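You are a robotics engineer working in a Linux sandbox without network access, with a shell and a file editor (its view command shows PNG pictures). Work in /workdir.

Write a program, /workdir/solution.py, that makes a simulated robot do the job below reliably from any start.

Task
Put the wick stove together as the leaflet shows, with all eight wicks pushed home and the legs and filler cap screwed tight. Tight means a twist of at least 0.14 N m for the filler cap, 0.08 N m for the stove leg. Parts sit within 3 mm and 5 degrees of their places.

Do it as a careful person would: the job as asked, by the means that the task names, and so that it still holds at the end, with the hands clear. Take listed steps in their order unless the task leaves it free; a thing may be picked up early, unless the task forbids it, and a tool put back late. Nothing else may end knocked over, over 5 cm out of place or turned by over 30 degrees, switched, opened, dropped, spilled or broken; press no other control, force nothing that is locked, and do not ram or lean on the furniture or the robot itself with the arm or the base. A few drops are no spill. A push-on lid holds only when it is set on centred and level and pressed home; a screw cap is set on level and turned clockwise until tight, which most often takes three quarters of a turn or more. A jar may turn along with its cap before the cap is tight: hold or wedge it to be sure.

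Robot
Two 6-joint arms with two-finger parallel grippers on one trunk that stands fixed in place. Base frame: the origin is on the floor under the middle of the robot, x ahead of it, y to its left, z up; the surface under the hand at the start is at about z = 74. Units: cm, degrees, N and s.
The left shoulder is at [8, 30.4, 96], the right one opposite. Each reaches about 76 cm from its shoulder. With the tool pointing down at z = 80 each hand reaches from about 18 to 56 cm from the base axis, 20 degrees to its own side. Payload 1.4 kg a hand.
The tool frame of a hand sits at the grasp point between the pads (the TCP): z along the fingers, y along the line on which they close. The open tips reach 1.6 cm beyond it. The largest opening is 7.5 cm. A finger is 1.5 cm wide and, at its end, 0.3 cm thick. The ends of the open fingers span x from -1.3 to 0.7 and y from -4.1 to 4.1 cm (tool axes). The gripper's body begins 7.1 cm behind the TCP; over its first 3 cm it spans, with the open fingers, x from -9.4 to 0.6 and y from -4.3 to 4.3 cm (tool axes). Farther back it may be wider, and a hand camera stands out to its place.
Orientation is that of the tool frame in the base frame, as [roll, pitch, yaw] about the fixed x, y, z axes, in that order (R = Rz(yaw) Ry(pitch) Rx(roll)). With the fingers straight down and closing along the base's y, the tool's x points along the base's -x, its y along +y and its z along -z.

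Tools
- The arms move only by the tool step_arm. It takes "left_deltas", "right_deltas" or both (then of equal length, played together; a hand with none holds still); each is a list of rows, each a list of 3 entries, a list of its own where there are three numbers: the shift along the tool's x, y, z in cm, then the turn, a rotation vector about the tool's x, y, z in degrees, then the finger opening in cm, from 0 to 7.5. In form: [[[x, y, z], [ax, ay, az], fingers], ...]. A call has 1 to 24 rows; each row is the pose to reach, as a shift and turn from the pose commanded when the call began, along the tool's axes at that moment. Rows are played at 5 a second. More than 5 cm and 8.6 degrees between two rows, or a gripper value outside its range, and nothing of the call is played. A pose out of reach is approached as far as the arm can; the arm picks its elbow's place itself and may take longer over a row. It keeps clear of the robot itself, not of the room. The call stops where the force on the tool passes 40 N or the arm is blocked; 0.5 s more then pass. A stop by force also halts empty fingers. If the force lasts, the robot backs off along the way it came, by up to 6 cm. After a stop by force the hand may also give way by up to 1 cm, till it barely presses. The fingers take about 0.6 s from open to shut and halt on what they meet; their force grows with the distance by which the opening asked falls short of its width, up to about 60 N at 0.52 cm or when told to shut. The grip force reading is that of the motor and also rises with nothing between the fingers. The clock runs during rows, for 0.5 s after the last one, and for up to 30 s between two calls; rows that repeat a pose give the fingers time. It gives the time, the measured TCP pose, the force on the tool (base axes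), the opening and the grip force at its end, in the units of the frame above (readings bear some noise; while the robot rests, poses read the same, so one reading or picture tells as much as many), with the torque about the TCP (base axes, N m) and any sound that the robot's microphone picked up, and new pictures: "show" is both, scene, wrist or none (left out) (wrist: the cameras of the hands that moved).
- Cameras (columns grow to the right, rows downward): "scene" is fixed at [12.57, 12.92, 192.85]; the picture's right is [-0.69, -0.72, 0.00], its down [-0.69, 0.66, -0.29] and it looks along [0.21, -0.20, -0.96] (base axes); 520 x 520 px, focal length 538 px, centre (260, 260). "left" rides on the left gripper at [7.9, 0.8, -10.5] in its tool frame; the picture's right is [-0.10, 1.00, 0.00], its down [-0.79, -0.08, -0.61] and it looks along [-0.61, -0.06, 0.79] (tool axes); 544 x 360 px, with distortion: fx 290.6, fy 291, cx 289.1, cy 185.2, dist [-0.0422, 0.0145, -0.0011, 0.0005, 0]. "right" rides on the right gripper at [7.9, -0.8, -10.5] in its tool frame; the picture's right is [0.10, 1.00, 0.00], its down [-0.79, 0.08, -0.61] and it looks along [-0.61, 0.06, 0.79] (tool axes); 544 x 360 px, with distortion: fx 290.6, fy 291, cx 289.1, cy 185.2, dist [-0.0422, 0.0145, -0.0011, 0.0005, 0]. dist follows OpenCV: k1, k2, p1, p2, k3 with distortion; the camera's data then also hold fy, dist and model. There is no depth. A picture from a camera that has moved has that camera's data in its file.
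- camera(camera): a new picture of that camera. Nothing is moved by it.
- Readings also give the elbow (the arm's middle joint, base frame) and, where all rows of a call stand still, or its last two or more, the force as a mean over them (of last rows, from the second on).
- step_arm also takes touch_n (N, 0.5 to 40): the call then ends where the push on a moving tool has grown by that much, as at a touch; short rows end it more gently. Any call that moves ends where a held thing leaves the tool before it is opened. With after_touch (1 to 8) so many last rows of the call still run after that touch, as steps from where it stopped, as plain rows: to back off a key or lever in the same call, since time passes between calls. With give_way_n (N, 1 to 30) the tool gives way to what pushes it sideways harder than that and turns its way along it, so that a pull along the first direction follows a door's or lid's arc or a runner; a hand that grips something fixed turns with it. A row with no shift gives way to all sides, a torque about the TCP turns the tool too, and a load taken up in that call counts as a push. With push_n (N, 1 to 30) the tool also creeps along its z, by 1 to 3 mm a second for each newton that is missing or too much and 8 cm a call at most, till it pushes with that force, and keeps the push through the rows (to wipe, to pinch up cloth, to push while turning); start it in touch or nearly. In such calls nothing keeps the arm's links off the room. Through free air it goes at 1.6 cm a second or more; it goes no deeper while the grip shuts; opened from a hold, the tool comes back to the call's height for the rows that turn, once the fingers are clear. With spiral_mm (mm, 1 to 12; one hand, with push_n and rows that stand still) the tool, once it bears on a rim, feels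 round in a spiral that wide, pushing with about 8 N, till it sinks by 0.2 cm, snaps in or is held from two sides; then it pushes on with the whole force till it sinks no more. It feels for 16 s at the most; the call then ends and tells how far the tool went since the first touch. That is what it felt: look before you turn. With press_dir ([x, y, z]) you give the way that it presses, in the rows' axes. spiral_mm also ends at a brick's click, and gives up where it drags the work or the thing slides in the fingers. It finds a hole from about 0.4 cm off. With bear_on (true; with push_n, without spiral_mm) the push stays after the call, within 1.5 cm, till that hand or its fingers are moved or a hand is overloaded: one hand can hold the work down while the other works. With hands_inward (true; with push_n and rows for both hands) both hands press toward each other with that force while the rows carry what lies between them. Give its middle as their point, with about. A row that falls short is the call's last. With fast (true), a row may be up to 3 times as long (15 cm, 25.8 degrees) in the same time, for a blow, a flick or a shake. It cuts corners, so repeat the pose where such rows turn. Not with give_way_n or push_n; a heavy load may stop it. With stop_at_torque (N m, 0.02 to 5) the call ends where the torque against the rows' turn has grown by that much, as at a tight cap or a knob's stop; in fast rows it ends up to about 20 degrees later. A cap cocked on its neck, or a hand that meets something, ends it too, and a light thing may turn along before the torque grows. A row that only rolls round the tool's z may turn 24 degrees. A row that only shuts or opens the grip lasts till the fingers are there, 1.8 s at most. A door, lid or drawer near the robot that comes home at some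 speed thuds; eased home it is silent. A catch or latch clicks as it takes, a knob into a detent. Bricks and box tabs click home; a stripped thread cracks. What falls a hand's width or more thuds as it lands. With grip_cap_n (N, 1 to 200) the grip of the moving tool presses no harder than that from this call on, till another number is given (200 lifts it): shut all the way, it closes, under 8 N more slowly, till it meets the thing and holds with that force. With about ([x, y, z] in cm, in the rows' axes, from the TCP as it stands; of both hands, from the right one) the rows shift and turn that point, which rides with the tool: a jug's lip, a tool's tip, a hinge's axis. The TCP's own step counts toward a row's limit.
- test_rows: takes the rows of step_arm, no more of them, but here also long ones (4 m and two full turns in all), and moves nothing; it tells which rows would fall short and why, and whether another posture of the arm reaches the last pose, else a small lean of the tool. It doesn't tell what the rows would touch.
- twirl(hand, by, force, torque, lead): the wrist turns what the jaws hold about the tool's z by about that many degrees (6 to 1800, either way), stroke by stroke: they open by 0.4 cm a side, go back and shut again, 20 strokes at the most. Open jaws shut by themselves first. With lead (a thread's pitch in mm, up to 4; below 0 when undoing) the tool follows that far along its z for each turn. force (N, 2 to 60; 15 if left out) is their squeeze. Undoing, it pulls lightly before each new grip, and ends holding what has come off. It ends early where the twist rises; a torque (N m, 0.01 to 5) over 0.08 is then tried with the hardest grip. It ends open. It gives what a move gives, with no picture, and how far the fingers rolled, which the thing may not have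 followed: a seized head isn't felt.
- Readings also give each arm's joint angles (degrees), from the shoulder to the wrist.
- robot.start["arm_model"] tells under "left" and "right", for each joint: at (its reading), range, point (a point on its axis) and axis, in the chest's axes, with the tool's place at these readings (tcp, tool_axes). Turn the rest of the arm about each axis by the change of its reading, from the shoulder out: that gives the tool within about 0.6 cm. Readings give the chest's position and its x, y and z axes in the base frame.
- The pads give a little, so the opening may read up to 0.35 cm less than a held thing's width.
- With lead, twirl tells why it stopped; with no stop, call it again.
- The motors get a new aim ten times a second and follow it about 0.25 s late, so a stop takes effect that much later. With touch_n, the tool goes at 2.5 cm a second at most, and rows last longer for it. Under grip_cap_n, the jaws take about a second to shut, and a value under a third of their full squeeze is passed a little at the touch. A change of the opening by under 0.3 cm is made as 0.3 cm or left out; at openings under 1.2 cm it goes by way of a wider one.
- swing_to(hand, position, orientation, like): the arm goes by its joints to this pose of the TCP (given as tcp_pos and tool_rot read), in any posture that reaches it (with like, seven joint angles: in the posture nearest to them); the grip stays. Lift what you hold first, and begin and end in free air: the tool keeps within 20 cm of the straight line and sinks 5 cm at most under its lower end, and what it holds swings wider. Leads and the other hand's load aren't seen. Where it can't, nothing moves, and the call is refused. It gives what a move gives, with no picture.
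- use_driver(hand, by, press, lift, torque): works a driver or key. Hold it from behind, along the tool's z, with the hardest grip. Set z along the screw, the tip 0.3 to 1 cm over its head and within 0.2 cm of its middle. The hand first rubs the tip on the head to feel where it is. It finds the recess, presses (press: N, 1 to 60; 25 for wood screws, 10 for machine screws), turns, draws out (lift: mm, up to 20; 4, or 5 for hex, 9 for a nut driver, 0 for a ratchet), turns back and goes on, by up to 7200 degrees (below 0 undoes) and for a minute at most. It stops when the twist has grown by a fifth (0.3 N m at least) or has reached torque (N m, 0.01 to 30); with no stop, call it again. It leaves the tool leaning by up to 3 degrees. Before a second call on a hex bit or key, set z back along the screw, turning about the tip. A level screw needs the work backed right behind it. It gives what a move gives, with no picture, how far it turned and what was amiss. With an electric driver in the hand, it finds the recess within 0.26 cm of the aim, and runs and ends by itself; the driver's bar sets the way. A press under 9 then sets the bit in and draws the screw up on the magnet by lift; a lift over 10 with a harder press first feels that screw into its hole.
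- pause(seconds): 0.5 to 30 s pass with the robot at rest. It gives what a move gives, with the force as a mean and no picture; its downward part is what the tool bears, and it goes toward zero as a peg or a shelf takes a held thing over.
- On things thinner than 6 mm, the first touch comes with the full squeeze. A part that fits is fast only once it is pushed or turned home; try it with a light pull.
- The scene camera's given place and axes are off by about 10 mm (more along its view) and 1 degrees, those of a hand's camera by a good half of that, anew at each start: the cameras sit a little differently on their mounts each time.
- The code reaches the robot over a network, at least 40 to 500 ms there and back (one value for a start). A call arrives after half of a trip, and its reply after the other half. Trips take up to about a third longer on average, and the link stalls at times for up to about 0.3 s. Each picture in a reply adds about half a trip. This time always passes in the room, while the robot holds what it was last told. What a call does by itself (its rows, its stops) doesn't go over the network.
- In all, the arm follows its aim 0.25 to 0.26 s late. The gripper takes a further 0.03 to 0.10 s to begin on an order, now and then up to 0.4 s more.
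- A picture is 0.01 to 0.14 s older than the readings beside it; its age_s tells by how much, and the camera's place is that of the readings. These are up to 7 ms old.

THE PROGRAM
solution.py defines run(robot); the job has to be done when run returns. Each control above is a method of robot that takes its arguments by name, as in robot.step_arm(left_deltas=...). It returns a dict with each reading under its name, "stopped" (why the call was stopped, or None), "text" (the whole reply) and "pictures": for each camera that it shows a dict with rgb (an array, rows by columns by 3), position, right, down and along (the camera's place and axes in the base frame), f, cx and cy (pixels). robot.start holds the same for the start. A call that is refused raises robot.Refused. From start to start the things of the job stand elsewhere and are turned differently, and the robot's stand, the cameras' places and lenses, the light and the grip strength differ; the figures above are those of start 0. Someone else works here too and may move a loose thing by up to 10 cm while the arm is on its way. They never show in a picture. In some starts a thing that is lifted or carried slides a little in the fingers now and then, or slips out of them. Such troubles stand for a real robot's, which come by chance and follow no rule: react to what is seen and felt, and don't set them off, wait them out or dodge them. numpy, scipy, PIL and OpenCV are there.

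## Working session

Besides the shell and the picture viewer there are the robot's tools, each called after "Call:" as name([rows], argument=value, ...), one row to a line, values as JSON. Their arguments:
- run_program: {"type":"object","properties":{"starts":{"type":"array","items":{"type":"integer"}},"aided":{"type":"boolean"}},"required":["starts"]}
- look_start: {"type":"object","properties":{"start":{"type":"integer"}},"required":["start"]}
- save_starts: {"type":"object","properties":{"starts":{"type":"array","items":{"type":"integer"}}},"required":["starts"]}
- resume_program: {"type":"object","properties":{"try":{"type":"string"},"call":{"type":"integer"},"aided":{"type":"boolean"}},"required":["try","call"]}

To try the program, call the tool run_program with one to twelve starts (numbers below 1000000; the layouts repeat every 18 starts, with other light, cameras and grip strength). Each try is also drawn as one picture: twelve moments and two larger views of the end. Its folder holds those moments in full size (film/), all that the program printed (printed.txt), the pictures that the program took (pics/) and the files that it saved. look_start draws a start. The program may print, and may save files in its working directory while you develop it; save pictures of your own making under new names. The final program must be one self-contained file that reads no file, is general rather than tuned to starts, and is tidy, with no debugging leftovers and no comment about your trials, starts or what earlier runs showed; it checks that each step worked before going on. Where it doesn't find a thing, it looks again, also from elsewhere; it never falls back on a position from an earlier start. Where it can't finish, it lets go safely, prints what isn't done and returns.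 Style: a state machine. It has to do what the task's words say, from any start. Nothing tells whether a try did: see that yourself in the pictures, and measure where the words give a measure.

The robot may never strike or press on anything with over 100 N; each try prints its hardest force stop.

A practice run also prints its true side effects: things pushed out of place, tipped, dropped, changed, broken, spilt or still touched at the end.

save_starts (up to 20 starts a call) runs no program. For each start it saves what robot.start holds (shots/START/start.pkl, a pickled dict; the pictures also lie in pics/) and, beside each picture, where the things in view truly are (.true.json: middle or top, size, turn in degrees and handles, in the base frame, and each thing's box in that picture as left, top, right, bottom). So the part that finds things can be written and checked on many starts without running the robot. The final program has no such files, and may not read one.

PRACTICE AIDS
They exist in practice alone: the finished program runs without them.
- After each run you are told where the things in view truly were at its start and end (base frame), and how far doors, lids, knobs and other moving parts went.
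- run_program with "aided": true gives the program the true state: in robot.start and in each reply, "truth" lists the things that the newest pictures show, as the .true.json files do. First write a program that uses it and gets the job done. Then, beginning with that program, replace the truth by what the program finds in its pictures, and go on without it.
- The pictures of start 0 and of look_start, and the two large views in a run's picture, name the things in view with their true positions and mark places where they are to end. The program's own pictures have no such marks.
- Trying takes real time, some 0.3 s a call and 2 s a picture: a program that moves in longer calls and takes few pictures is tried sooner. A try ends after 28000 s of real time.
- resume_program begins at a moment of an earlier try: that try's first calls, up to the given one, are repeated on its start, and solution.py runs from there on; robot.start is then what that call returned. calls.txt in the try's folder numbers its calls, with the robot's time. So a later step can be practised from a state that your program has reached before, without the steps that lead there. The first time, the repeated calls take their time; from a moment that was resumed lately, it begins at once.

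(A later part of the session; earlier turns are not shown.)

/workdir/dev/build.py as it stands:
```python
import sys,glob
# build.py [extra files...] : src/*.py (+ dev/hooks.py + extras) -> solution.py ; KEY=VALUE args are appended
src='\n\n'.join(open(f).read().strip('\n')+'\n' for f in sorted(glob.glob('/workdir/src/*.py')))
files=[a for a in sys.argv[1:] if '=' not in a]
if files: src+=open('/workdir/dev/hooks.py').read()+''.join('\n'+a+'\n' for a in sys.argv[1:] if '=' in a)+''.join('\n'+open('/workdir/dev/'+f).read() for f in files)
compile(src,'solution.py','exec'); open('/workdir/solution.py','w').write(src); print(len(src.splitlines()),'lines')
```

```bash
cd /workdir; ls; ls src dev; wc -l src/*.py dev/hooks.py dev/build.py; cat src/10_geometry.py; cat src/30_hands.py
```

```text
dev
pics
runs
shots
solution.py
src
start0
dev:
base.py
build.py
e1.py
e2.py
e3.py
e4.py
fit0.py
fits.py
geo.py
hooks.py
lib.py
mont.py
show.py
summ.py
t_err.py
t_err2.py
t_fing.py
t_fing2.py
t_parts.py
t_parts2.py
t_parts3.py
t_rest.py
t_tank.py
t_tank2.py
t_tank3.py

src:
10_geometry.py
20_vision.py
25_parts.py
30_hands.py
35_room.py
50_handling.py
  193 src/10_geometry.py
  349 src/20_vision.py
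  175 src/25_parts.py
  174 src/30_hands.py
  134 src/35_room.py
  205 src/50_handling.py
   74 dev/hooks.py
    6 dev/build.py
 1310 total
"""Puts a wick stove together with two arms, guided by the scene camera and the hand cameras.

Every part is a small 3D model whose edges are fitted to the pictures. The tank serves as the
target on which the arms are calibrated, and each part is steered onto its seat by eye.
Units: cm, degrees, N. Poses are 4 x 4 matrices in the robot's base frame.
"""
import copy
import heapq
import itertools

import cv2
import numpy as np
from scipy.optimize import least_squares
from scipy.spatial.distance import cdist
from scipy.spatial.transform import Rotation

# ---------------------------------------------------------------------------------------------
# Poses
# ---------------------------------------------------------------------------------------------

UP = np.array([0.0, 0.0, 1.0])
TABLE = 74.0
BOARD = 75.0


def sind(a):
    return np.sin(np.radians(a))


def cosd(a):
    return np.cos(np.radians(a))


def heading(v):
    return float(np.degrees(np.arctan2(v[1], v[0])))


def wrap(angle, period=360.0):
    return (angle + period / 2) % period - period / 2


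def norm(v):
    return np.linalg.norm(v, axis=-1)


def unit(v):
    v = np.asarray(v, float)
    return v / np.maximum(norm(v), 1e-9)[..., None]


def rot_x(a):
    c, s = cosd(a), sind(a)
    return np.array([[1, 0, 0], [0, c, -s], [0, s, c]])


def rot_y(a):
    c, s = cosd(a), sind(a)
    return np.array([[c, 0, s], [0, 1, 0], [-s, 0, c]])


def rot_z(a):
    c, s = cosd(a), sind(a)
    return np.array([[c, -s, 0], [s, c, 0], [0, 0, 1]])


def from_rotvec(w):
    return cv2.Rodrigues(np.radians(np.asarray(w, float)))[0]


def to_rotvec(R):
    return Rotation.from_matrix(R[:3, :3]).as_rotvec(degrees=True)


def turn_onto(a, b):
    """The smallest rotation that takes direction a to direction b."""
    axis = np.cross(a, b)
    return from_rotvec(unit(axis) * np.degrees(np.arctan2(norm(axis), np.dot(a, b))))


def pose(p=(0, 0, 0), R=None):
    T = np.eye(4)
    T[:3, 3] = p
    if R is not None:
        T[:3, :3] = R
    return T


def inverse(T):
    return pose(-T[:3, :3].T @ T[:3, 3], T[:3, :3].T)


def apply(T, X):
    return np.asarray(X, float) @ T[:3, :3].T + T[:3, 3]


def about(point, R):
    """The motion that turns by R about a point."""
    point = np.asarray(point, float)
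    return pose(point - R @ point, R)


def shifted(T, by):
    return pose(by) @ T


def raised(T, by):
    return shifted(T, by * UP)


def between(A, B, share):
    turn = to_rotvec(B[:3, :3] @ A[:3, :3].T)
    return pose(A[:3, 3] + share * (B[:3, 3] - A[:3, 3]), from_rotvec(share * turn) @ A[:3, :3])


def gap(A, B):
    """Distance and angle between two poses."""
    return float(norm(A[:3, 3] - B[:3, 3])), float(norm(to_rotvec(A[:3, :3] @ B[:3, :3].T)))


def tilt(T):
    return float(np.degrees(np.arccos(np.clip(T[2, 2], -1, 1))))


def polar(radius, angle, z=0.0):
    return np.array([radius * cosd(angle), radius * sind(angle), z])


FINGERS_DOWN = np.diag([-1.0, 1.0, -1.0])


def tool_rotation(yaw, pitch=0.0):
    """The tool looking towards yaw, its fingers leaning forward by pitch and closing level."""
    return rot_z(yaw) @ rot_y(-pitch) @ FINGERS_DOWN


# ---------------------------------------------------------------------------------------------
# Arm kinematics
# ---------------------------------------------------------------------------------------------

MIRROR = {"right": 1.0, "left": -1.0}
UPPER_ARM, FOREARM, ELBOW_BEND, WRIST_LINK = 26.40, 25.22, 13.76, 7.44
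WRIST_IN_TOOL = np.array([-4.41, 0.0, -16.59])
JOINT_LOW = np.array([-148.0, -88.0, 2.0, -88.0, 2.0, -118.0])
JOINT_HIGH = np.array([173.0, 118.0, 175.0, 88.0, 178.0, 118.0])


def arm_root(side):
    return np.array([6.0, -30.0 * MIRROR[side], 96.0])


def bearing(side, point):
    return heading(np.asarray(point[:2]) - arm_root(side)[:2])


def arm_points(side, q):
    """Shoulder, elbow, end of the forearm and wrist centre for the joint angles q."""
    slopes = np.array([q[1], q[1] + q[2] - ELBOW_BEND, q[1] + q[2] + q[3]])
    lengths = np.array([UPPER_ARM, FOREARM, WRIST_LINK])
    out = 2.0 + np.r_[0.0, np.cumsum(lengths * sind(slopes))]
    height = np.r_[0.0, np.cumsum(lengths * cosd(slopes))]
    yaw = MIRROR[side] * q[0]
    return arm_root(side) + np.stack([out * cosd(yaw), out * sind(yaw), height], 1)


def forward(side, q):
    m = MIRROR[side]
    R = (rot_z(m * q[0]) @ rot_y(q[1] + q[2] + q[3] - 180) @ rot_x(m * (90 - q[4]))
         @ rot_z(-m * q[5]) @ FINGERS_DOWN)
    return pose(arm_points(side, q)[3] - R @ WRIST_IN_TOOL, R)


def backward(side, T):
    """Joint angles for a tool pose, and their leeway in degrees (below 0: out of reach)."""
    m = MIRROR[side]
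    wrist = apply(T, WRIST_IN_TOOL) - arm_root(side)
    yaw = heading(wrist)
    M = rot_z(-yaw) @ T[:3, :3] @ FINGERS_DOWN
    slope = 180 + np.degrees(np.arctan2(M[0, 2], M[2, 2]))
    lean = np.degrees(np.arcsin(np.clip(-M[1, 2], -1, 1)))
    roll = np.degrees(np.arctan2(M[1, 0], M[1, 1]))
    out = np.hypot(wrist[0], wrist[1]) - 2.0 - WRIST_LINK * sind(slope)
    height = wrist[2] - WRIST_LINK * cosd(slope)
    span = np.hypot(out, height)
    cosine = (span ** 2 - UPPER_ARM ** 2 - FOREARM ** 2) / (2 * UPPER_ARM * FOREARM)
    bend = np.degrees(np.arccos(np.clip(cosine, -1, 1)))
    shoulder = np.degrees(np.arctan2(out, height)
                          - np.arctan2(FOREARM * sind(bend), UPPER_ARM + FOREARM * cosd(bend)))
    elbow = bend + ELBOW_BEND
    q = np.array([m * yaw, shoulder, elbow, slope - shoulder - elbow, 90 - m * lean, -m * roll])
    stretch = 5.0 * (UPPER_ARM + FOREARM - 0.3 - span)
    return q, float(min((q - JOINT_LOW).min(), (JOINT_HIGH - q).min(), stretch))


# ---------------------------------------------------------------------------------------------
# The hands
# ---------------------------------------------------------------------------------------------


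class Trouble(Exception):
    """A step did not work out."""


class Link:
    """The robot, and the newest of its readings."""

    def __init__(self, robot):
        self.robot, self.state = robot, dict(robot.start)

    def call(self, control, **arguments):
        try:
            reply = getattr(self.robot, control)(**arguments)
        except self.robot.Refused as refusal:
            raise Trouble(f"{control} was refused: {refusal}") from refusal
        self.state.update(reply)
        return reply

    def picture(self, camera):
        return self.call("camera", camera=camera)["pictures"][camera]


# An arm's errors: six joint offsets, the sag of three joints, and the tool's shift and turn.
USUAL_ERRORS = np.array([0, 0, 0, 0, 0, 0, 0.3, 0.15, 0.35, 0.1, 0, -0.2, 0, 0, 0], float)
ERROR_SPREAD = np.array([1, 1.2, 0.9, 2, 1.6, 1.6, 0.7, 0.25, 0.25, 0.15, 0.12, 0.15, 0.3, 0.3, 0.3])


def true_pose(side, read, errors):
    """Where the tool is when it reads as given."""
    q = backward(side, read)[0]
    out = norm((np.vstack([arm_points(side, q), read[:3, 3]]) - arm_root(side))[:, :2])
    hand = 0.6 * out[3] + 0.4 * out[4]
    levers = np.array([(out[1] + out[2] + 2 * hand) / 100 - 1,
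                       (0.3 * out[2] + 0.7 * hand - out[1]) / 25 - 1, (hand - out[2]) / 10])
    bent = q + errors[:6] + np.r_[0, errors[6:9] * levers, 0, 0]
    return forward(side, bent) @ inverse(forward(side, q)) @ read @ pose(errors[9:12], from_rotvec(errors[12:]))


def line(A, B, step=1.0, turn=4.0):
    """Poses along the straight way from A to B, without A."""
    distance, angle = gap(A, B)
    count = int(max(1, np.ceil(distance / step), np.ceil(angle / turn)))
    return [between(A, B, k / count) for k in range(1, count + 1)]


class Hand:
    """One arm with its gripper and camera. It is steered by true poses, not by readings."""

    def __init__(self, link, side):
        self.link, self.side = link, side
        self.errors = USUAL_ERRORS.copy()
        self.mount = inverse(self.read) @ stated_camera(link.state["pictures"][side])
        self.aim, self.lag = self.read, np.eye(4)
        self.asked = WIDEST
        self.load, self.hold = None, None

    @property
    def read(self):
        turn = Rotation.from_euler("xyz", self.link.state[self.side + "_tool_rot"], degrees=True)
        return pose(self.link.state[self.side + "_tcp_pos"], turn.as_matrix())

    @property
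    def tool(self):
        return true_pose(self.side, self.read, self.errors)

    @property
    def opening(self):
        return self.link.state[self.side + "_opening"]

    @property
    def force(self):
        return np.array(self.link.state[self.side + "_force"])

    def reading_for(self, T):
        read = T
        for _ in range(2):
            read = T @ inverse(true_pose(self.side, read, self.errors)) @ read
        return read

    def joints_for(self, T):
        return backward(self.side, self.reading_for(T))

    def pose_for(self, q):
        return true_pose(self.side, forward(self.side, q), self.errors)

    def shot(self):
        picture, tool = self.link.picture(self.side), self.tool
        return Shot(picture, tool @ self.mount, gripper_bodies(tool, self.opening))

    def note_lag(self):
        """In free air the soft arm rests a little off its aim; later aims allow for that."""
        self.lag = inverse(self.read) @ self.aim

    def send(self, aims, **options):
        rows = []
        for aim in aims:
            delta = inverse(self.aim) @ aim
            rows.append([delta[:3, 3].tolist(), to_rotvec(delta).tolist(), float(self.asked)])
        reply = self.link.call("step_arm", **{self.side + "_deltas": rows}, **options)
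        self.aim = self.read if reply["stopped"] or "push_n" in options else aims[-1]
        if self.load:
            self.load.T = self.tool @ self.hold
        return reply

    def follow(self, path, step=4.0, turn=8.0, rest=0, **options):
        """Runs through the poses, at most a step and a turn in a row. Tells why it stopped."""
        fine = [self.aim]
        for T in path:
            fine += line(fine[-1], self.reading_for(T) @ self.lag, step / 4, turn / 4)
        aims = [self.aim]
        for here, ahead in zip(fine[1:], fine[2:]):
            distance, angle = gap(aims[-1], ahead)
            if distance > step or angle > turn:
                aims.append(here)
        aims = aims[1:] + [fine[-1]] * (1 + rest)
        for first in range(0, len(aims), 20):
            stopped = self.send(aims[first:first + 20], **options)["stopped"]
            if stopped:
                return stopped
        return None

    def glide(self, path, step=4.0, within=0.3):
        """Runs through free air and settles on the last pose."""
        for _ in range(4):
            self.note_lag()
            stopped = self.follow(path, step, rest=1)
            distance, angle = gap(self.tool, path[-1])
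            if stopped or distance > 3 or angle > 8:
                raise Trouble(f"the {self.side} arm was held up: {stopped}")
            if distance < within and angle < 6 * within:
                break
            path = path[-1:]
        self.note_lag()

    def grip(self, opening, **options):
        self.asked = float(np.clip(opening, 0, WIDEST))
        self.send([self.aim] * 3, **options)
        return self.opening

    def find_mount(self, shots):
        """Finds how the camera sits on the gripper, from the open fingers in its pictures."""
        views = [shot.from_pose(self.mount) for shot in shots]
        *fingers, palm = gripper_bodies(np.eye(4), WIDEST)
        outcome = match(views, fingers, [0.45, 0.45, 0.45, 0.4, 0.4, 0.4], 0.8, 8, pose(self.mount[:3, 3]),
                        others=[palm], jump=24, reaches=(10, 6, 4, 3, 2, 2))
        if outcome.good(0.6):
            self.mount = inverse(outcome.motion) @ self.mount
        return outcome.good(0.6)


def calibrate(hands, sightings, tank):
    """Finds the arms' errors and the tank's pose from (hand, reading, tank in its camera)."""
    def unpack(x):
        errors = dict(zip(hands, USUAL_ERRORS + x[3:].reshape(2, -1) * ERROR_SPREAD))
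        return tank @ pose((x[0], x[1], 0), rot_z(x[2])), errors

    def misfit(x):
        T, errors = unpack(x)
        parts = [x[:3] / (3, 3, 6), x[3:]]
        for hand, read, seen in sightings:
            off = inverse(raised(T, 8)) @ true_pose(hand.side, read, errors[hand]) @ hand.mount @ seen
            parts += [apply(off, 8 * UP) / 0.15, to_rotvec(off) / 0.3]
        return np.concatenate(parts)

    start = np.zeros(3 + 2 * len(USUAL_ERRORS))
    T, errors = unpack(least_squares(misfit, start, loss="soft_l1", f_scale=2, max_nfev=12, ftol=1e-3).x)
    for hand in hands:
        hand.errors = errors[hand]
    return T
```

```bash
cd /workdir; cat src/25_parts.py; cat src/35_room.py
```

```text
# ---------------------------------------------------------------------------------------------
# The gripper and the parts. A part's frame lies in the middle of its foot, z up.
# ---------------------------------------------------------------------------------------------

# Cross-sections of a finger: front (x, z), back (x, z), and its inner and outer face's y.
FINGER_SECTIONS = [((0.53, 1.63), (-0.77, 1.46), 0.0, 0.28), ((0.54, -1.05), (-3.1, -1.14), 0.09, 0.75),
                   ((0.54, -4.92), (-5.77, -4.13), 0.33, 2.36), ((0.54, -6.0), (-8.2, -5.9), 0.42, 2.43)]
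FINGER_SHAPES = {
    side: Shape(0.2).loft([[(xf, side * inner, zf), (xf, side * outer, zf),
                            (xb, side * (inner + 0.1), zb), (xb, side * inner, zb)]
                           for (xf, zf), (xb, zb), inner, outer in FINGER_SECTIONS], FINGER)
    for side in (-1, 1)}
WIDEST = 7.5
PALM = Shape().box((-9.4, -7, -14), (0.9, 7, -5.6), FINGER)


def gripper_bodies(tool, opening):
    fingers = [Body(shape, tool @ pose((0, side * opening / 2, 0))) for side, shape in FINGER_SHAPES.items()]
    return fingers + [Body(PALM, tool)]


TUBES = [polar(3.36, 22.5 + 45 * k, 10.0) for k in range(8)]
STUDS = [polar(8.6, 120 * k, 6.8) for k in range(3)]
NECK = np.array([-7.92, 0.0, 6.67])
TANK_TOP = 5.62
SLOTS = [pose(polar(8.41, 60 + 120 * k), rot_z(60 + 120 * k)) for k in range(3)]


def tank_shape():
    shape = Shape(0.35).turned([(10.07, 0.54), (9.92, 5.26), (9.35, TANK_TOP), (0, TANK_TOP)], GREEN)
    shape.turned([(5.28, TANK_TOP), (5.28, 6.25), (5.05, 6.4), (3.95, 6.4), (3.95, 7.5),
                  (2.3, 7.5), (2.3, 8.41), (0, 8.41)], STEEL)
    for x, y, z in TUBES:
        shape.turned([(0.57, 7.5), (0.57, z), (0.37, z)], BRASS, (x, y))
        shape.turned([(0.37, z), (0, z)], HOLE, (x, y))
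    shape.turned([(1.05, TANK_TOP), (1.05, NECK[2]), (0.78, NECK[2])], BRASS, NECK)
    shape.turned([(0.78, NECK[2]), (0, NECK[2])], HOLE, NECK)
    for x, y, z in STUDS:
        shape.turned([(0.32, TANK_TOP), (0.32, z), (0, z)], STEEL, (x, y))
    return shape


def sleeve_shape(radius, height):
    shape = Shape().turned([(radius - 0.1, 0), (radius - 0.1, height)], MESH, creased=False)
    shape.creases = shape.circle(radius - 0.05, 0)
    return shape.bead(radius, height)


def leg_shape():
    shape = Shape().turned([(0.65, 0), (0.65, 10.5), (0.73, 10.5), (0.73, 13)], STEEL)
    return shape.turned([(0.73, 13), (0.2, 13)], LIP).turned([(0.2, 13), (0.2, 13.9), (0, 13.9)], BORE)


def ring_shape():
    shape = Shape(0.4).turned([(6.03, 0), (10.4, 0), (10.4, 0.33), (6.33, 0.33), (6.33, 1.6),
                               (6.03, 1.6), (6.03, 0)], IRON)
    for stud, slot in zip(STUDS, SLOTS):
        shape.turned([(0.35, 0.34), (0, 0.34)], BORE, stud)
        shape.box((-1.85, -0.76, 0.33), (1.82, 0.76, 1.19), IRON, slot)
        shape.face(apply(slot, [(1.56 * x, 0.49 * y, 1.2) for x, y in ((-1, -1), (1, -1), (1, 1), (-1, 1))]), HOLE)
    return shape


def rest_shape():
    half = [(1.5, 1.48), (2.2, 2.45), (2.2, 3.03)]
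    profile = half + [(-x, z) for x, z in half[::-1]] + [(-1.5, 0), (1.5, 0)]
    return Shape(0.25).loft([[(x, y, z) for x, z in profile] for y in (-0.42, 0.42)], IRON)


class Solid:
    """Upright tubes (x, y, inner radius, outer radius, foot, top) and boxes (low, high)."""

    def __init__(self, tubes=(), boxes=()):
        self.tubes = np.array(tubes, float).reshape(-1, 6)
        self.boxes = np.array(boxes, float).reshape(-1, 2, 3)
        corners = [(np.hypot(x, y) + outer, 0, z) for x, y, _, outer, *ends in self.tubes for z in ends]
        self.extent = norm(np.array(corners + list(np.abs(self.boxes).max(1)))).max()

    def distance(self, P):
        beyond = []
        for x, y, inner, outer, foot, top in self.tubes:
            r = np.hypot(P[:, 0] - x, P[:, 1] - y)
            wall = np.maximum(r - outer, inner - r) if inner else r - outer
            beyond.append(np.stack([wall, np.maximum(foot - P[:, 2], P[:, 2] - top)], 1))
        beyond += [np.maximum(low - P, P - high) for low, high in self.boxes]
        return np.min([norm(np.maximum(d, 0)) + np.minimum(d.max(1), 0) for d in beyond], 0)

    def surface(self):
        """Points all over the outside."""
        points = []
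        for x, y, _, outer, foot, top in self.tubes:
            angles = np.linspace(0, 360, int(np.clip(4 * outer, 4, 30)), endpoint=False)
            points += [polar(outer, a, z) + (x, y, 0) for a in angles
                       for z in np.linspace(foot, top, 2 + int((top - foot) / 2.5))]
        for low, high in self.boxes:
            points += list(itertools.product(*zip(low, high)))
        return np.array(points)


class Grip:
    """A way to hold a part: the tool's pose in the part's frame, and how wide the part is there."""

    def __init__(self, point, depth, yaw, pitch, width, room=1.6, cost=0.0):
        """The fingers' middle passes through the point, and their tips end a depth below it."""
        R = tool_rotation(yaw, pitch)
        lowest = max(-(R @ corner)[2] for corner in ((0.53, 0, 1.63), (-0.77, 0, 1.46)))
        spot = min((lowest - depth) / cosd(pitch), 1.1)
        pad = np.array([-0.1 - 0.25 * (1.1 - spot), 0, spot])
        place = np.asarray(point, float) - R @ pad
        place[2] = point[2] - depth + lowest
        self.T, self.width, self.pitch = pose(place, R), width, pitch
        self.opening = min(WIDEST, width + room)
        self.cost = cost + abs(pitch - 10) / 10


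class Kind:
    """What is known of a sort of part beforehand."""

    def __init__(self, name, shape, solid, grips=(), turns=15):
        self.name, self.shape, self.solid, self.grips = name, shape, solid, grips
        self.turns = [pose(R=rot_z(a)) for a in range(0, 360, turns)]
        self.round = turns <= 15
        self.hull = solid.surface()
        self.height = self.hull[:, 2].max()
        self.radius = norm(self.hull[:, :2]).max()


class Thing(Body):
    """Something on the table."""

    def __init__(self, kind, T):
        super().__init__(kind.shape, T)
        self.kind, self.fitted = kind, False

    @property
    def middle(self):
        return apply(self.T, self.kind.height / 2 * UP)


def rod(radius, height, inner=0.0):
    return Solid(tubes=[(0, 0, inner, radius, 0, height)])


def grips_across(z, depth, width, room=1.6):
    return [Grip((0, 0, z), depth, 0, pitch, width, room) for pitch in PITCHES]


def grips_on_wall(radius, z, depth, width, room, places=(90,)):
    return [Grip(polar(radius, place, z), depth, place + way, pitch, width, room)
            for place in places for way in (-90, 90) for pitch in PITCHES]


PITCHES = range(0, 61, 10)
TANK = Kind("tank", tank_shape(), Solid(
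    [(0, 0, 0, 10, 0, TANK_TOP), (0, 0, 0, 5.3, 5, 6.4), (0, 0, 0, 3.95, 6, 10), (*NECK[:2], 0, 1.05, 5, 6.7)]
    + [(x, y, 0, 0.32, 5, z) for x, y, z in STUDS]), turns=360)
CAP = Kind("filler cap", Shape(0.2).turned([(1.48, 0), (1.48, 1.2), (0, 1.2)], BRASS), rod(1.5, 1.2),
           grips_across(0.75, 0.45, 3.0))
WICK = Kind("wick", Shape().turned([(0, 0), (0.28, 0), (0.4, 0.3), (0.4, 10.2), (0.3, 10.4), (0, 10.4)], COTTON),
            rod(0.4, 10.4), grips_across(6.0, 1.0, 0.8, 1.4))
NARROW = Kind("narrow sleeve", sleeve_shape(2.62, 7.0), rod(2.65, 7.0), grips_across(6.0, 1.0, 5.2))
SPREADER = Kind("flame spreader", Shape(0.2).turned(
    [(2.3, 0), (2.3, 0.62), (2.9, 0.62), (2.9, 0.82), (0.65, 0.82), (0.65, 2.6), (0, 2.6)], BRASS),
    Solid([(0, 0, 0, 2.9, 0, 0.85), (0, 0, 0, 0.65, 0, 2.6)]), grips_across(1.85, 0.7, 1.3))
WIDE = Kind("wide sleeve", sleeve_shape(4.35, 9.8), rod(4.35, 9.8, 4.15), grips_on_wall(4.25, 8.8, 0.9, 0.2, 1.3))
CASING = Kind("casing", Shape(0.4).turned([(5.5, 0), (5.5, 12.5)], RED, inner=INSIDE),
              rod(5.6, 12.5, 5.4), grips_on_wall(5.5, 11.5, 0.8, 0.2, 1.3))
LEG = Kind("leg", leg_shape(), Solid([(0, 0, 0, 0.73, 0, 13), (0, 0, 0, 0.2, 13, 13.9)]),
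           grips_across(12.0, 1.0, 1.45, 1.2))
RING = Kind("top ring", ring_shape(), Solid([(0, 0, 6.03, 10.4, 0, 0.35), (0, 0, 6.03, 6.33, 0, 1.6)]),
            grips_on_wall(8.2, 0.25, 0.6, 4.37, 1.4, (-25, 0, 25)), turns=120)
REST = Kind("pan rest", rest_shape(), Solid(boxes=[((-1.5, -0.43, 0), (1.5, 0.43, 2)),
                                                   ((-2.2, -0.43, 1.9), (2.2, 0.43, 3.03))]),
            grips_across(2.2, 0.8, 0.85)
            + [Grip((0, 0, 2.72), 0.6, 90, pitch, 4.4, cost=1.5) for pitch in PITCHES], turns=180)
# ---------------------------------------------------------------------------------------------
# Keeping clear of things
# ---------------------------------------------------------------------------------------------


def beads(a, b, radius, count, last_radius=None):
    """A row of balls (x, y, z, radius)."""
    return np.linspace([*a, radius], [*b, radius if last_radius is None else last_radius], count)


def finger_balls():
    """Balls that fill the finger on the side of +y, with its pad at y = 0."""
    balls = []
    for z, back, thick in [(1.45, -0.75, 0.3), (1.0, -1.2, 0.38), (0.4, -1.75, 0.5), (-0.3, -2.35, 0.62),
                           (-1.1, -3.1, 0.75), (-2.1, -4.0, 1.15), (-3.3, -5.1, 1.65), (-4.9, -7.6, 2.3)]:
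        r = thick / 2
        balls.append(beads((0.55 - r, r, z), (back + r, r, z), r, int(min(5, (0.55 - back) / thick))))
    return np.vstack(balls)


FINGER_BALLS = finger_balls()
PALM_BALLS = np.vstack(
    [beads((x, -3.8, -7.6), (x, 3.8, -7.6), 1.7, 5) for x in (-0.6, -3.1, -5.6, -8.0)]
    + [beads((-4.4, 0, -10), (-4.4, 0, -16.6), 3.5, 4, 4.0), beads((0, 0, -12), (7, 0, -11.6), 1.0, 5),
       beads((8.5, -0.7, -11.3), (8.5, 0.7, -11.3), 2.0, 2)])
TRUNK = Solid(tubes=[(6, y, 0, 5.0, 88, 101) for y in (-30, 30)], boxes=[((-15, -42, 0), (12.5, 42, 90))])


def arm_balls(side, tool, opening):
    """Balls that fill the fingers, the hand and the forearm, in that order."""
    finger = FINGER_BALLS + (0, opening / 2, 0, 0)
    balls = np.vstack([finger, finger * (1, -1, 1, 1), PALM_BALLS])
    balls[:, :3] = apply(tool, balls[:, :3])
    q = backward(side, tool)[0]
    _, elbow, knuckle, wrist = arm_points(side, q)
    motor = wrist + 6.5 * rot_z(MIRROR[side] * q[0]) @ rot_y(q[1] + q[2] + q[3] - 180)[:, 0]
    return np.vstack([balls, beads(wrist, motor, 4.0, 3), beads(knuckle, elbow, 4.8, 7)])


class Room:
    """All that stands on the table, as far as it is known, and the two hands."""

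    def __init__(self, hands):
        self.hands, self.things = hands, []

    def other(self, hand):
        return next(h for h in self.hands if h is not hand)

    def standing(self, without=()):
        held = [h.load for h in self.hands]
        return [t for t in self.things if t not in held and t not in without]

    def distance(self, points, things, limit=5.0):
        """From each of the points to the nearest of the things or the table, up to a limit."""
        least = np.minimum(points[:, 2] - TABLE, limit)
        for thing in things:
            near = np.flatnonzero(norm(points - thing.place) < thing.kind.solid.extent + limit)
            if len(near):
                distances = thing.kind.solid.distance(apply(inverse(thing.T), points[near]))
                least[near] = np.minimum(least[near], distances)
        return least

    def clearance(self, hand, tools, opening, without=(), load=None, other_arm=True):
        """The least gap round an arm at the tool poses; load holds points carried by the tool.

        The hand and forearm need a wider berth than the fingers, so their gaps count for less.
        """
        balls = np.stack([arm_balls(hand.side, T, opening) for T in tools])
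        balls[:, 2 * len(FINGER_BALLS):, 3] += 0.6
        if load is not None:
            carried = np.stack([np.c_[apply(T, load), np.zeros(len(load))] for T in tools])
            balls = np.concatenate([carried, balls], 1)
        points, radii = balls[..., :3].reshape(-1, 3), balls[..., 3].ravel()
        least = (self.distance(points, self.standing(without), 9.0) - radii).min()
        front = balls[:, :-6].reshape(-1, 4)
        least = min(least, (TRUNK.distance(front[:, :3]) - front[:, 3]).min() - 1.0)
        if other_arm:
            other = self.other(hand)
            least = min(least, arms_apart(balls, arm_balls(other.side, other.tool, other.opening)) - 2.0)
        return least

    def route(self, hand, goal, berth=1.5):
        """Tool poses that lead through free air to the goal, or None."""
        load = None if hand.load is None else apply(hand.hold, hand.load.kind.hull)
        opening = max(hand.opening, hand.asked)
        ends = [hand.tool, goal]
        tight = [self.clearance(hand, [T], opening, load=load) for T in ends]

        def free(path):
            for T in path[::2]:
                need = min([berth] + [c - 0.15 + 0.2 * gap(T, E)[0] for c, E in zip(tight, ends)])
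                if self.clearance(hand, [T], opening, load=load) < need:
                    return False
            return True

        for vias in self.detours(hand, *ends):
            stops = [hand.joints_for(T) for T in [ends[0], *vias, goal]]
            if all(leeway > 1 for _, leeway in stops[1:-1]):
                path = [hand.pose_for(q) for (a, _), (b, _) in zip(stops, stops[1:])
                        for q in np.linspace(a, b, 2 + int(np.abs((b - a) * (1, 1, 1, 0.6, 0.4, 0.3)).max()))]
                if free(path):
                    return path[:-1] + [goal]
        return None

    @staticmethod
    def detours(hand, start, goal):
        """Ways round, from the plainest on: each a list of poses to pass through."""
        def lifted(T, height, inward):
            for extra in range(0, 20, 3):
                back = polar(-inward - extra, bearing(hand.side, T[:3, 3]), max(0, height - T[2, 3]))
                if backward(hand.side, shifted(T, back))[1] > 6:
                    break
            return shifted(T, back)

        yield []
        lowest, highest = sorted([start[2, 3], goal[2, 3]])
        for inward in (0, 8):
            for height in np.arange(lowest + 3, max(highest, 108) + 4, 4):
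                yield [lifted(start, height, inward), lifted(goal, height, inward)]
        chance = np.random.default_rng(0)
        for _ in range(40):
            yield [shifted(T, chance.uniform((-12, -12, 0), (6, 12, 18))) for T in (start, goal)]

    def travel(self, hand, goal, within=0.3):
        path = self.route(hand, goal)
        if path is None:
            raise Trouble(f"the {hand.side} hand has no free way")
        hand.glide(path, 3.0 if hand.load else 4.0, within)


def arms_apart(A, B):
    A, B = A.reshape(-1, 4), B.reshape(-1, 4)
    A, B = A[A[:, 3] > 0.3], B[B[:, 3] > 0.3]
    return (cdist(A[:, :3], B[:, :3]) - A[:, 3:] - B[:, 3]).min()
```

```bash
cd /workdir; cat src/50_handling.py; cat dev/hooks.py dev/build.py dev/fits.py
```

```text
# ---------------------------------------------------------------------------------------------
# Looking closely, picking up and steering
# ---------------------------------------------------------------------------------------------


def strain(hand, T):
    """How awkward a tool pose is for an arm; infinite where it is out of reach."""
    q, leeway = hand.joints_for(T)
    if leeway < 3:
        return np.inf
    return max(0, 15 - leeway) / 4 + (q[5] / 60) ** 2 + ((q[4] - 90) / 35) ** 2


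def view_pose(hand, point, distance, yaw, pitch, aside=24.0):
    """The tool pose from which the camera sees the point in front of the fingertips."""
    R = tool_rotation(yaw, pitch)
    return pose(point - R @ (hand.mount[:3, 3] + distance * np.array([-sind(aside), 0, cosd(aside)])), R)


class Plan:
    """Which hand takes a thing how, and the thing's poses (of all alike) at both ends."""

    def __init__(self, hand, grip, start, goal):
        self.hand, self.grip, self.start, self.goal = hand, grip, start, goal


class Worker(Room):
    """The room, with the skills that all steps share."""

    def __init__(self, link):
        super().__init__([Hand(link, "left"), Hand(link, "right")])
        self.link, self.tank = link, None

    # Looking

    def scenery(self, hand, without=()):
        """What may hide something from a hand's camera."""
        other = self.other(hand)
        things = [t for t in self.things if t.shape and t not in without]
        return things + gripper_bodies(other.tool, other.opening)

    def hidden(self, hand, T, points, without=()):
        """The share of the points that a hand's camera would not see from the tool pose."""
        eye = apply(T, hand.mount[:3, 3])
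        bodies = self.scenery(hand, without) + gripper_bodies(T, WIDEST)
        return np.mean(cast_all(bodies, eye, unit(points - eye))[0] < norm(points - eye) - 0.8)

    def viewpoints(self, hand, points, without, distance=22.0, slant=45.0, cost=None):
        """Free tool poses from which the points are in sight, best first."""
        middle, options = points.mean(0), []
        for far, yaw, pitch in itertools.product((0, 4, 9, 15), range(-90, 91, 18), range(0, 61, 10)):
            T = view_pose(hand, middle, distance + far, bearing(hand.side, middle) + yaw, pitch)
            price = strain(hand, T) + far / 4 + ((pitch + 24 - slant) / 15) ** 2
            if price < np.inf:
                options.append((price + (cost(T) if cost else 0), len(options), T, False))
        heapq.heapify(options)
        while options and options[0][0] < np.inf:
            price, index, T, checked = heapq.heappop(options)
            if checked:
                yield T
            elif self.clearance(hand, [T], WIDEST) > 2.0:
                heapq.heappush(options, (price + 15 * self.hidden(hand, T, points, without), index, T, True))

    def go_to_any(self, hand, poses, tries=6):
        for T in itertools.islice(poses, tries):
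            path = self.route(hand, T)
            if path is not None:
                return hand.glide(path, within=0.8)
        raise Trouble(f"the {hand.side} hand finds no place to look from")

    def anchored(self, hand, loose=1.0):
        """A picture whose camera pose is set right by the stove in it, or None."""
        shot = hand.shot()
        stove = [t for t in self.things if t.fitted]
        bodies = [Body(t.shape, t.T) for t in stove]
        spread = loose * np.array([0.4, 0.4, 0.4, 0.6, 0.6, 0.8])
        outcome = match([shot], bodies, spread, 0.66, 3, raised(self.tank.T, 9), others=self.scenery(hand, stove),
                        jump=int(10 * loose))
        if not outcome.good(0.5, 40):
            return None
        shot.T = inverse(outcome.motion) @ shot.T
        return shot

    def refit(self, thing, shots, hand, spread, jump=8):
        return match(shots, [thing], spread, 0.75, 4, pose(thing.middle), others=self.scenery(hand, [thing]),
                     jump=jump)

    # Planning

    def plan(self, thing, goals, lift=3.0, drop=3.0, sweep=0.0):
        """The handiest way to take the thing to one of the goals, or None.

        It must come up by lift, go down by drop, and there swing round by sweep degrees.
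        """
        options = []
        for hand, grip in itertools.product(self.hands, thing.kind.grips):
            ends = [[T @ turn for T in poses for turn in thing.kind.turns] for poses in ([thing.T], goals)]
            ranked = [sorted(((strain(hand, T @ grip.T), k) for k, T in enumerate(end))) for end in ends]
            ranked = [[(price, end[k]) for price, k in r if price < np.inf] for r, end in zip(ranked, ends)]
            if all(ranked):
                options.append((grip.cost + ranked[0][0][0] + ranked[1][0][0], hand, grip, ranked))
        best, lowest = None, np.inf
        for bound, hand, grip, (starts, places) in sorted(options, key=lambda option: option[0]):
            if bound >= lowest:
                break
            first = self.best_end(hand, thing, grip, starts, lift, 0.0)
            last = first and self.best_end(hand, thing, grip, places, drop, sweep)
            if last and grip.cost + first[0] + last[0] < lowest:
                best, lowest = Plan(hand, grip, first[1], last[1]), grip.cost + first[0] + last[0]
        return best

    def best_end(self, hand, thing, grip, ranked, rise, sweep):
        best = None
        for price, T in ranked:
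            if best and price >= best[0]:
                break
            tools = [raised(T @ grip.T, h) for h in (0, rise / 2, rise)]
            tools += [T @ pose(R=rot_z(a * sweep)) @ grip.T for a in (-0.5, -0.25, 0.25, 0.5) if sweep]
            price = max(strain(hand, tool) for tool in tools)
            if price < np.inf:
                room = self.clearance(hand, tools, grip.opening, [thing], other_arm=False)
                price += 4 * max(0, 1.0 - room) if room > 0.1 else np.inf
            if price < (best[0] if best else np.inf):
                best = price, T
        return best

    # Moving things

    def make_way(self, hand, tools):
        """Parks the other hand unless it is well clear of this one at the tool poses."""
        other = self.other(hand)
        balls = np.stack([arm_balls(hand.side, T, WIDEST) for T in tools])
        if arms_apart(balls, arm_balls(other.side, other.tool, other.opening)) < 4:
            self.park(other)

    def park(self, hand):
        side = -MIRROR[hand.side]
        self.travel(hand, pose((22, side * 52, 103), tool_rotation(side * 45, 10)), 1.0)

    def pick(self, thing, plan, lift=3.0):
        """Takes the thing, looking at it once more from just above."""
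        hand, grip = plan.hand, plan.grip
        thing.T = plan.start
        above = thing.kind.height - (grip.T[2, 3] - 1.7) + 1.2 if tilt(thing.T) < 45 else 3.0
        self.make_way(hand, [thing.T @ grip.T, raised(thing.T @ grip.T, above)])
        hand.asked = grip.opening
        self.travel(hand, raised(thing.T @ grip.T, above))
        if not self.refit(thing, [hand.shot()], hand, [0.4, 0.4, 0.15, 0.3, 0.3, 0.01 if thing.kind.round else 2]).good():
            raise Trouble(f"the {thing.kind.name} is not where it was")
        hand.glide([raised(thing.T @ grip.T, above)], within=0.12)
        hand.follow([thing.T @ grip.T], rest=1, touch_n=12)
        width = hand.grip(0)
        if not grip.width - 0.45 < width < grip.width + 0.45:
            raise Trouble(f"the fingers missed the {thing.kind.name}")
        hand.load, hand.hold = thing, inverse(hand.tool) @ thing.T
        hand.hold[1, 3] = inverse(grip.T)[1, 3]
        hand.follow([raised(hand.tool, lift)], step=1.5, rest=1)

    def watch(self, hand, point, tools):
        """Sets the other hand to see the point from the side while this one works at the poses."""
        watcher = self.other(hand)
        balls = np.stack([arm_balls(hand.side, T, max(hand.opening, hand.asked) + 1) for T in tools])
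        eye = apply(tools[0], hand.mount[:3, 3])

        def cost(T):
            room = arms_apart(balls, arm_balls(watcher.side, T, WIDEST))
            crossing = abs(sind(heading(point - apply(T, watcher.mount[:3, 3])) - heading(point - eye)))
            return 6 * (1 - crossing) + max(0, 7 - room) if room > 4 else np.inf

        watcher.asked = WIDEST
        points = point + np.array([polar(0.6, a, z) for a in (0, 120, 240) for z in (0, 1)])
        self.go_to_any(watcher, self.viewpoints(watcher, points, [hand.load], 22, 58, cost))
        return watcher

    def sight_load(self, hand, watcher, loose=1.0):
        """Sees where the held thing is, in relation to the stove."""
        thing = hand.load
        shots = [shot for shot in (self.anchored(hand), self.anchored(watcher)) if shot]
        tool = shots[0].T @ inverse(hand.mount) if len(shots) == 2 else hand.tool
        body = Body(thing.shape, tool @ hand.hold)
        others = [t for t in self.things if t.shape and t is not thing] + gripper_bodies(tool, hand.opening)
        spread = loose * np.array([0.3, 0.3, 0.3, 2, 2, 0.01 if thing.kind.round else 2])
        outcome = match(shots, [body], spread, 0.7, 3, pose(tool[:3, 3]), others=others, jump=int(8 * loose))
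        if not outcome.good(0.4):
            raise Trouble(f"the {thing.kind.name} is not seen in the fingers")
        hand.hold = inverse(tool) @ body.T
        thing.T = hand.tool @ hand.hold
        return body.T

    def steer(self, hand, watcher, goal, within=0.06, rounds=5):
        """Brings the held thing to the goal by eye. Gives the pose at which it was last seen."""
        for turn in range(rounds):
            seen = self.sight_load(hand, watcher)
            if hand.load.kind.round:
                goal = pose(goal[:3, 3], turn_onto(seen[:3, 2], goal[:3, 2]) @ seen[:3, :3])
            off, angle = goal[:3, 3] - seen[:3, 3], gap(goal, seen)[1]
            if (norm(off[:2]) < within and abs(off[2]) < 0.3 and angle < 1) or turn == rounds - 1:
                return seen
            hand.glide([goal @ inverse(seen) @ hand.tool], step=1.0, within=0.08)

    def let_go(self, hand, opening, rise):
        hand.aim = hand.read @ hand.lag
        hand.load = None
        hand.grip(opening)
        hand.follow([raised(hand.tool, rise)], step=1.5)


# ======================= development hooks =======================
import os, io, pickle, time, sys, traceback
np.set_printoptions(precision=2, suppress=True, linewidth=220)
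DEV = dict(n=0, log=None, fits=[], t0=time.time(), calls=[], last=None)
def note(*a):
    DEV['log'].write(' '.join(str(x) for x in a) + '\n'); DEV['log'].flush()
_call = Link.call
def _logged(self, control, **k):
    DEV['n'] += 1
    r = _call(self, control, **k)
    side = [s for s in ('left', 'right') if s + '_deltas' in k or k.get('hand') == s]
    if control != 'camera':
        opts = {a: (np.round(b, 2).tolist() if not isinstance(b, str) else b) for a, b in k.items() if 'deltas' not in a}
        s = side[0] if side else 'left'
        extra = {a: b for a, b in r.items() if not a.startswith(('left', 'right', 'chest')) and a not in ('stopped', 'text', 'clock', 'pictures', 'truth', 'arm_model')}
        rows = k.get(s + '_deltas')
        note(f"#{DEV['n']} t{r['clock']:.0f} {control[:5]} {s[0]}", (len(rows), np.round(rows[-1][0], 2).tolist(), round(float(norm(np.array(rows[-1][1])))), rows[-1][2]) if rows else '', opts or '', '->', r[s + '_tcp_pos'], 'F', r[s + '_force'], 'M', r[s + '_moment'], 'o', r[s + '_opening'], r[s + '_grip_force'], ('STOP ' + r['stopped']) if r['stopped'] else '', extra or '')
    else:
        r['pictures'][k['camera']]['call'] = (DEV['n'], k['camera']); note(f"#{DEV['n']} pic {k['camera']}")
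    DEV['last'] = r
    return r
Link.call = _logged
_shot_init = Shot.__init__
def _init(self, picture, *a, **k):
    _shot_init(self, picture, *a, **k); self.call = picture.get('call', (0, 'x')); self.dir = os.getcwd()
Shot.__init__ = _init
def _shapes():
    d = {('kind', k.name): k.shape for k in globals().values() if isinstance(k, Kind) and k.shape}
    d.update({('finger', s): f for s, f in FINGER_SHAPES.items()}); d['palm', 0] = PALM
    return d
_match = match
def match(shots, bodies, spread, *a, **k):
    names = {id(v): n for n, v in _shapes().items()}
    pack = lambda B: [(names.get(id(b.shape)), b.T.copy()) for b in B]
    before = pack(bodies); t = time.time()
    out = _match(shots, bodies, spread, *a, **k)
    name = (before[0][0] or ('', '?'))[1]
    c = apply(before[0][1], [0, 0, 0])
    note(f"   fit{len(DEV['fits'])} {name} {[s.call[0] for s in shots]} a={out.agreement:.2f} n={out.points} d={apply(out.motion, c) - c} r={to_rotvec(out.motion)} {time.time() - t:.1f}s")
    DEV['fits'].append(dict(shots=[(s.call, s.T.copy(), [(names[id(f)], T) for f, T in s.fingers]) for s in shots], before=before, after=pack(bodies), spread=spread, a=a, k={**k, 'others': pack(k.get('others', ()))}, agreement=out.agreement))
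    return out
class _P(pickle.Pickler):
    def persistent_id(self, o):
        if isinstance(o, Kind): return ('kind', o.name)
        if isinstance(o, Link): return ('link',)
        if isinstance(o, Shape): return ('shape', [n for n, v in _shapes().items() if v is o][0])
        if isinstance(o, type) and globals().get(o.__name__) is o: return ('class', o.__name__)
    def reducer_override(self, o):
        if globals().get(type(o).__name__) is type(o): return object.__new__, (type(o),), o.__dict__
        return NotImplemented
def checkpoint(obj, label=''):
    os.makedirs('cp', exist_ok=True)
    with open(f"cp/{DEV['n']}.pkl", 'wb') as f: _P(f).dump(obj)
    note(f"== checkpoint {DEV['n']} {label} real {time.time() - DEV['t0']:.0f}s")
def restore(path, link):
    class U(pickle.Unpickler):
        def persistent_load(self, p):
            if p[0] == 'kind': return [k for k in globals().values() if isinstance(k, Kind) and k.name == p[1]][0]
            if p[0] == 'shape': return _shapes()[p[1]]
            return link if p[0] == 'link' else globals()[p[1]]
    DEV['n'] = int(os.path.basename(path)[:-4])
    return U(open(path, 'rb')).load()
def truth(link, name): return [t for t in link.state.get('truth', []) if t['name'] == name]
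def dev_run(body):
    def run(robot):
        DEV['log'] = open('log.txt', 'w')
        try: body(robot)
        except Exception:
            note(traceback.format_exc()); print(traceback.format_exc()[-700:])
        finally:
            pickle.dump(DEV['fits'], open('fits.pkl', 'wb')); note('real %.0f s' % (time.time() - DEV['t0']))
    return run
import sys,glob
# build.py [extra files...] : src/*.py (+ dev/hooks.py + extras) -> solution.py ; KEY=VALUE args are appended
src='\n\n'.join(open(f).read().strip('\n')+'\n' for f in sorted(glob.glob('/workdir/src/*.py')))
files=[a for a in sys.argv[1:] if '=' not in a]
if files: src+=open('/workdir/dev/hooks.py').read()+''.join('\n'+a+'\n' for a in sys.argv[1:] if '=' in a)+''.join('\n'+open('/workdir/dev/'+f).read() for f in files)
compile(src,'solution.py','exec'); open('/workdir/solution.py','w').write(src); print(len(src.splitlines()),'lines')
# fits.py run cols scale WxH idx... : draws logged fits -> /tmp/a.png
exec(open('/workdir/dev/lib.py').read())
from show import rundir
def shapes():
    d={('kind',k.name):k.shape for k in globals().values() if isinstance(k,Kind) and k.shape}
    d.update({('finger',s):f for s,f in FINGER_SHAPES.items()}); d['palm',0]=PALM; return d
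def picture(run,call):
    f=f'{rundir(run)}/pics/{call[0]:03d}_{call[1]}'
    p=json.load(open(f+'.json')); p['rgb']=cv2.imread(f+'.png')[...,::-1]; return p
def unpack(run,F):
    SH=shapes(); B=lambda L:[Body(SH[n],T.copy()) for n,T in L if n in SH]; shots=[]
    for call,T,fing in F['shots']:
        s=Shot(picture(run,call),T); s.fingers=[(SH[n],t) for n,t in fing]; s.call=call; shots.append(s)
    return shots,B(F['before']),B(F['after']),B(F['k']['others'])
def fits(run): return pickle.load(open(rundir(run)+'/fits.pkl','rb'))
if __name__=='__main__':
    run=sys.argv[1]; FS=fits(run); ims=[]; box=tuple(map(int,sys.argv[4].split('x')))
    for a in sys.argv[5:]:
        F=FS[int(a.rstrip('b'))]; shots,b0,b1,oth=unpack(run,F)
        for s in shots: ims.append(draw(s,b0 if a[-1]=='b' else b1,oth,sc=float(sys.argv[3]),box=box,gamma=.8,label=f"{a} #{s.call[0]} {F['agreement']:.2f}"))
    tile(ims,int(sys.argv[2]))
```

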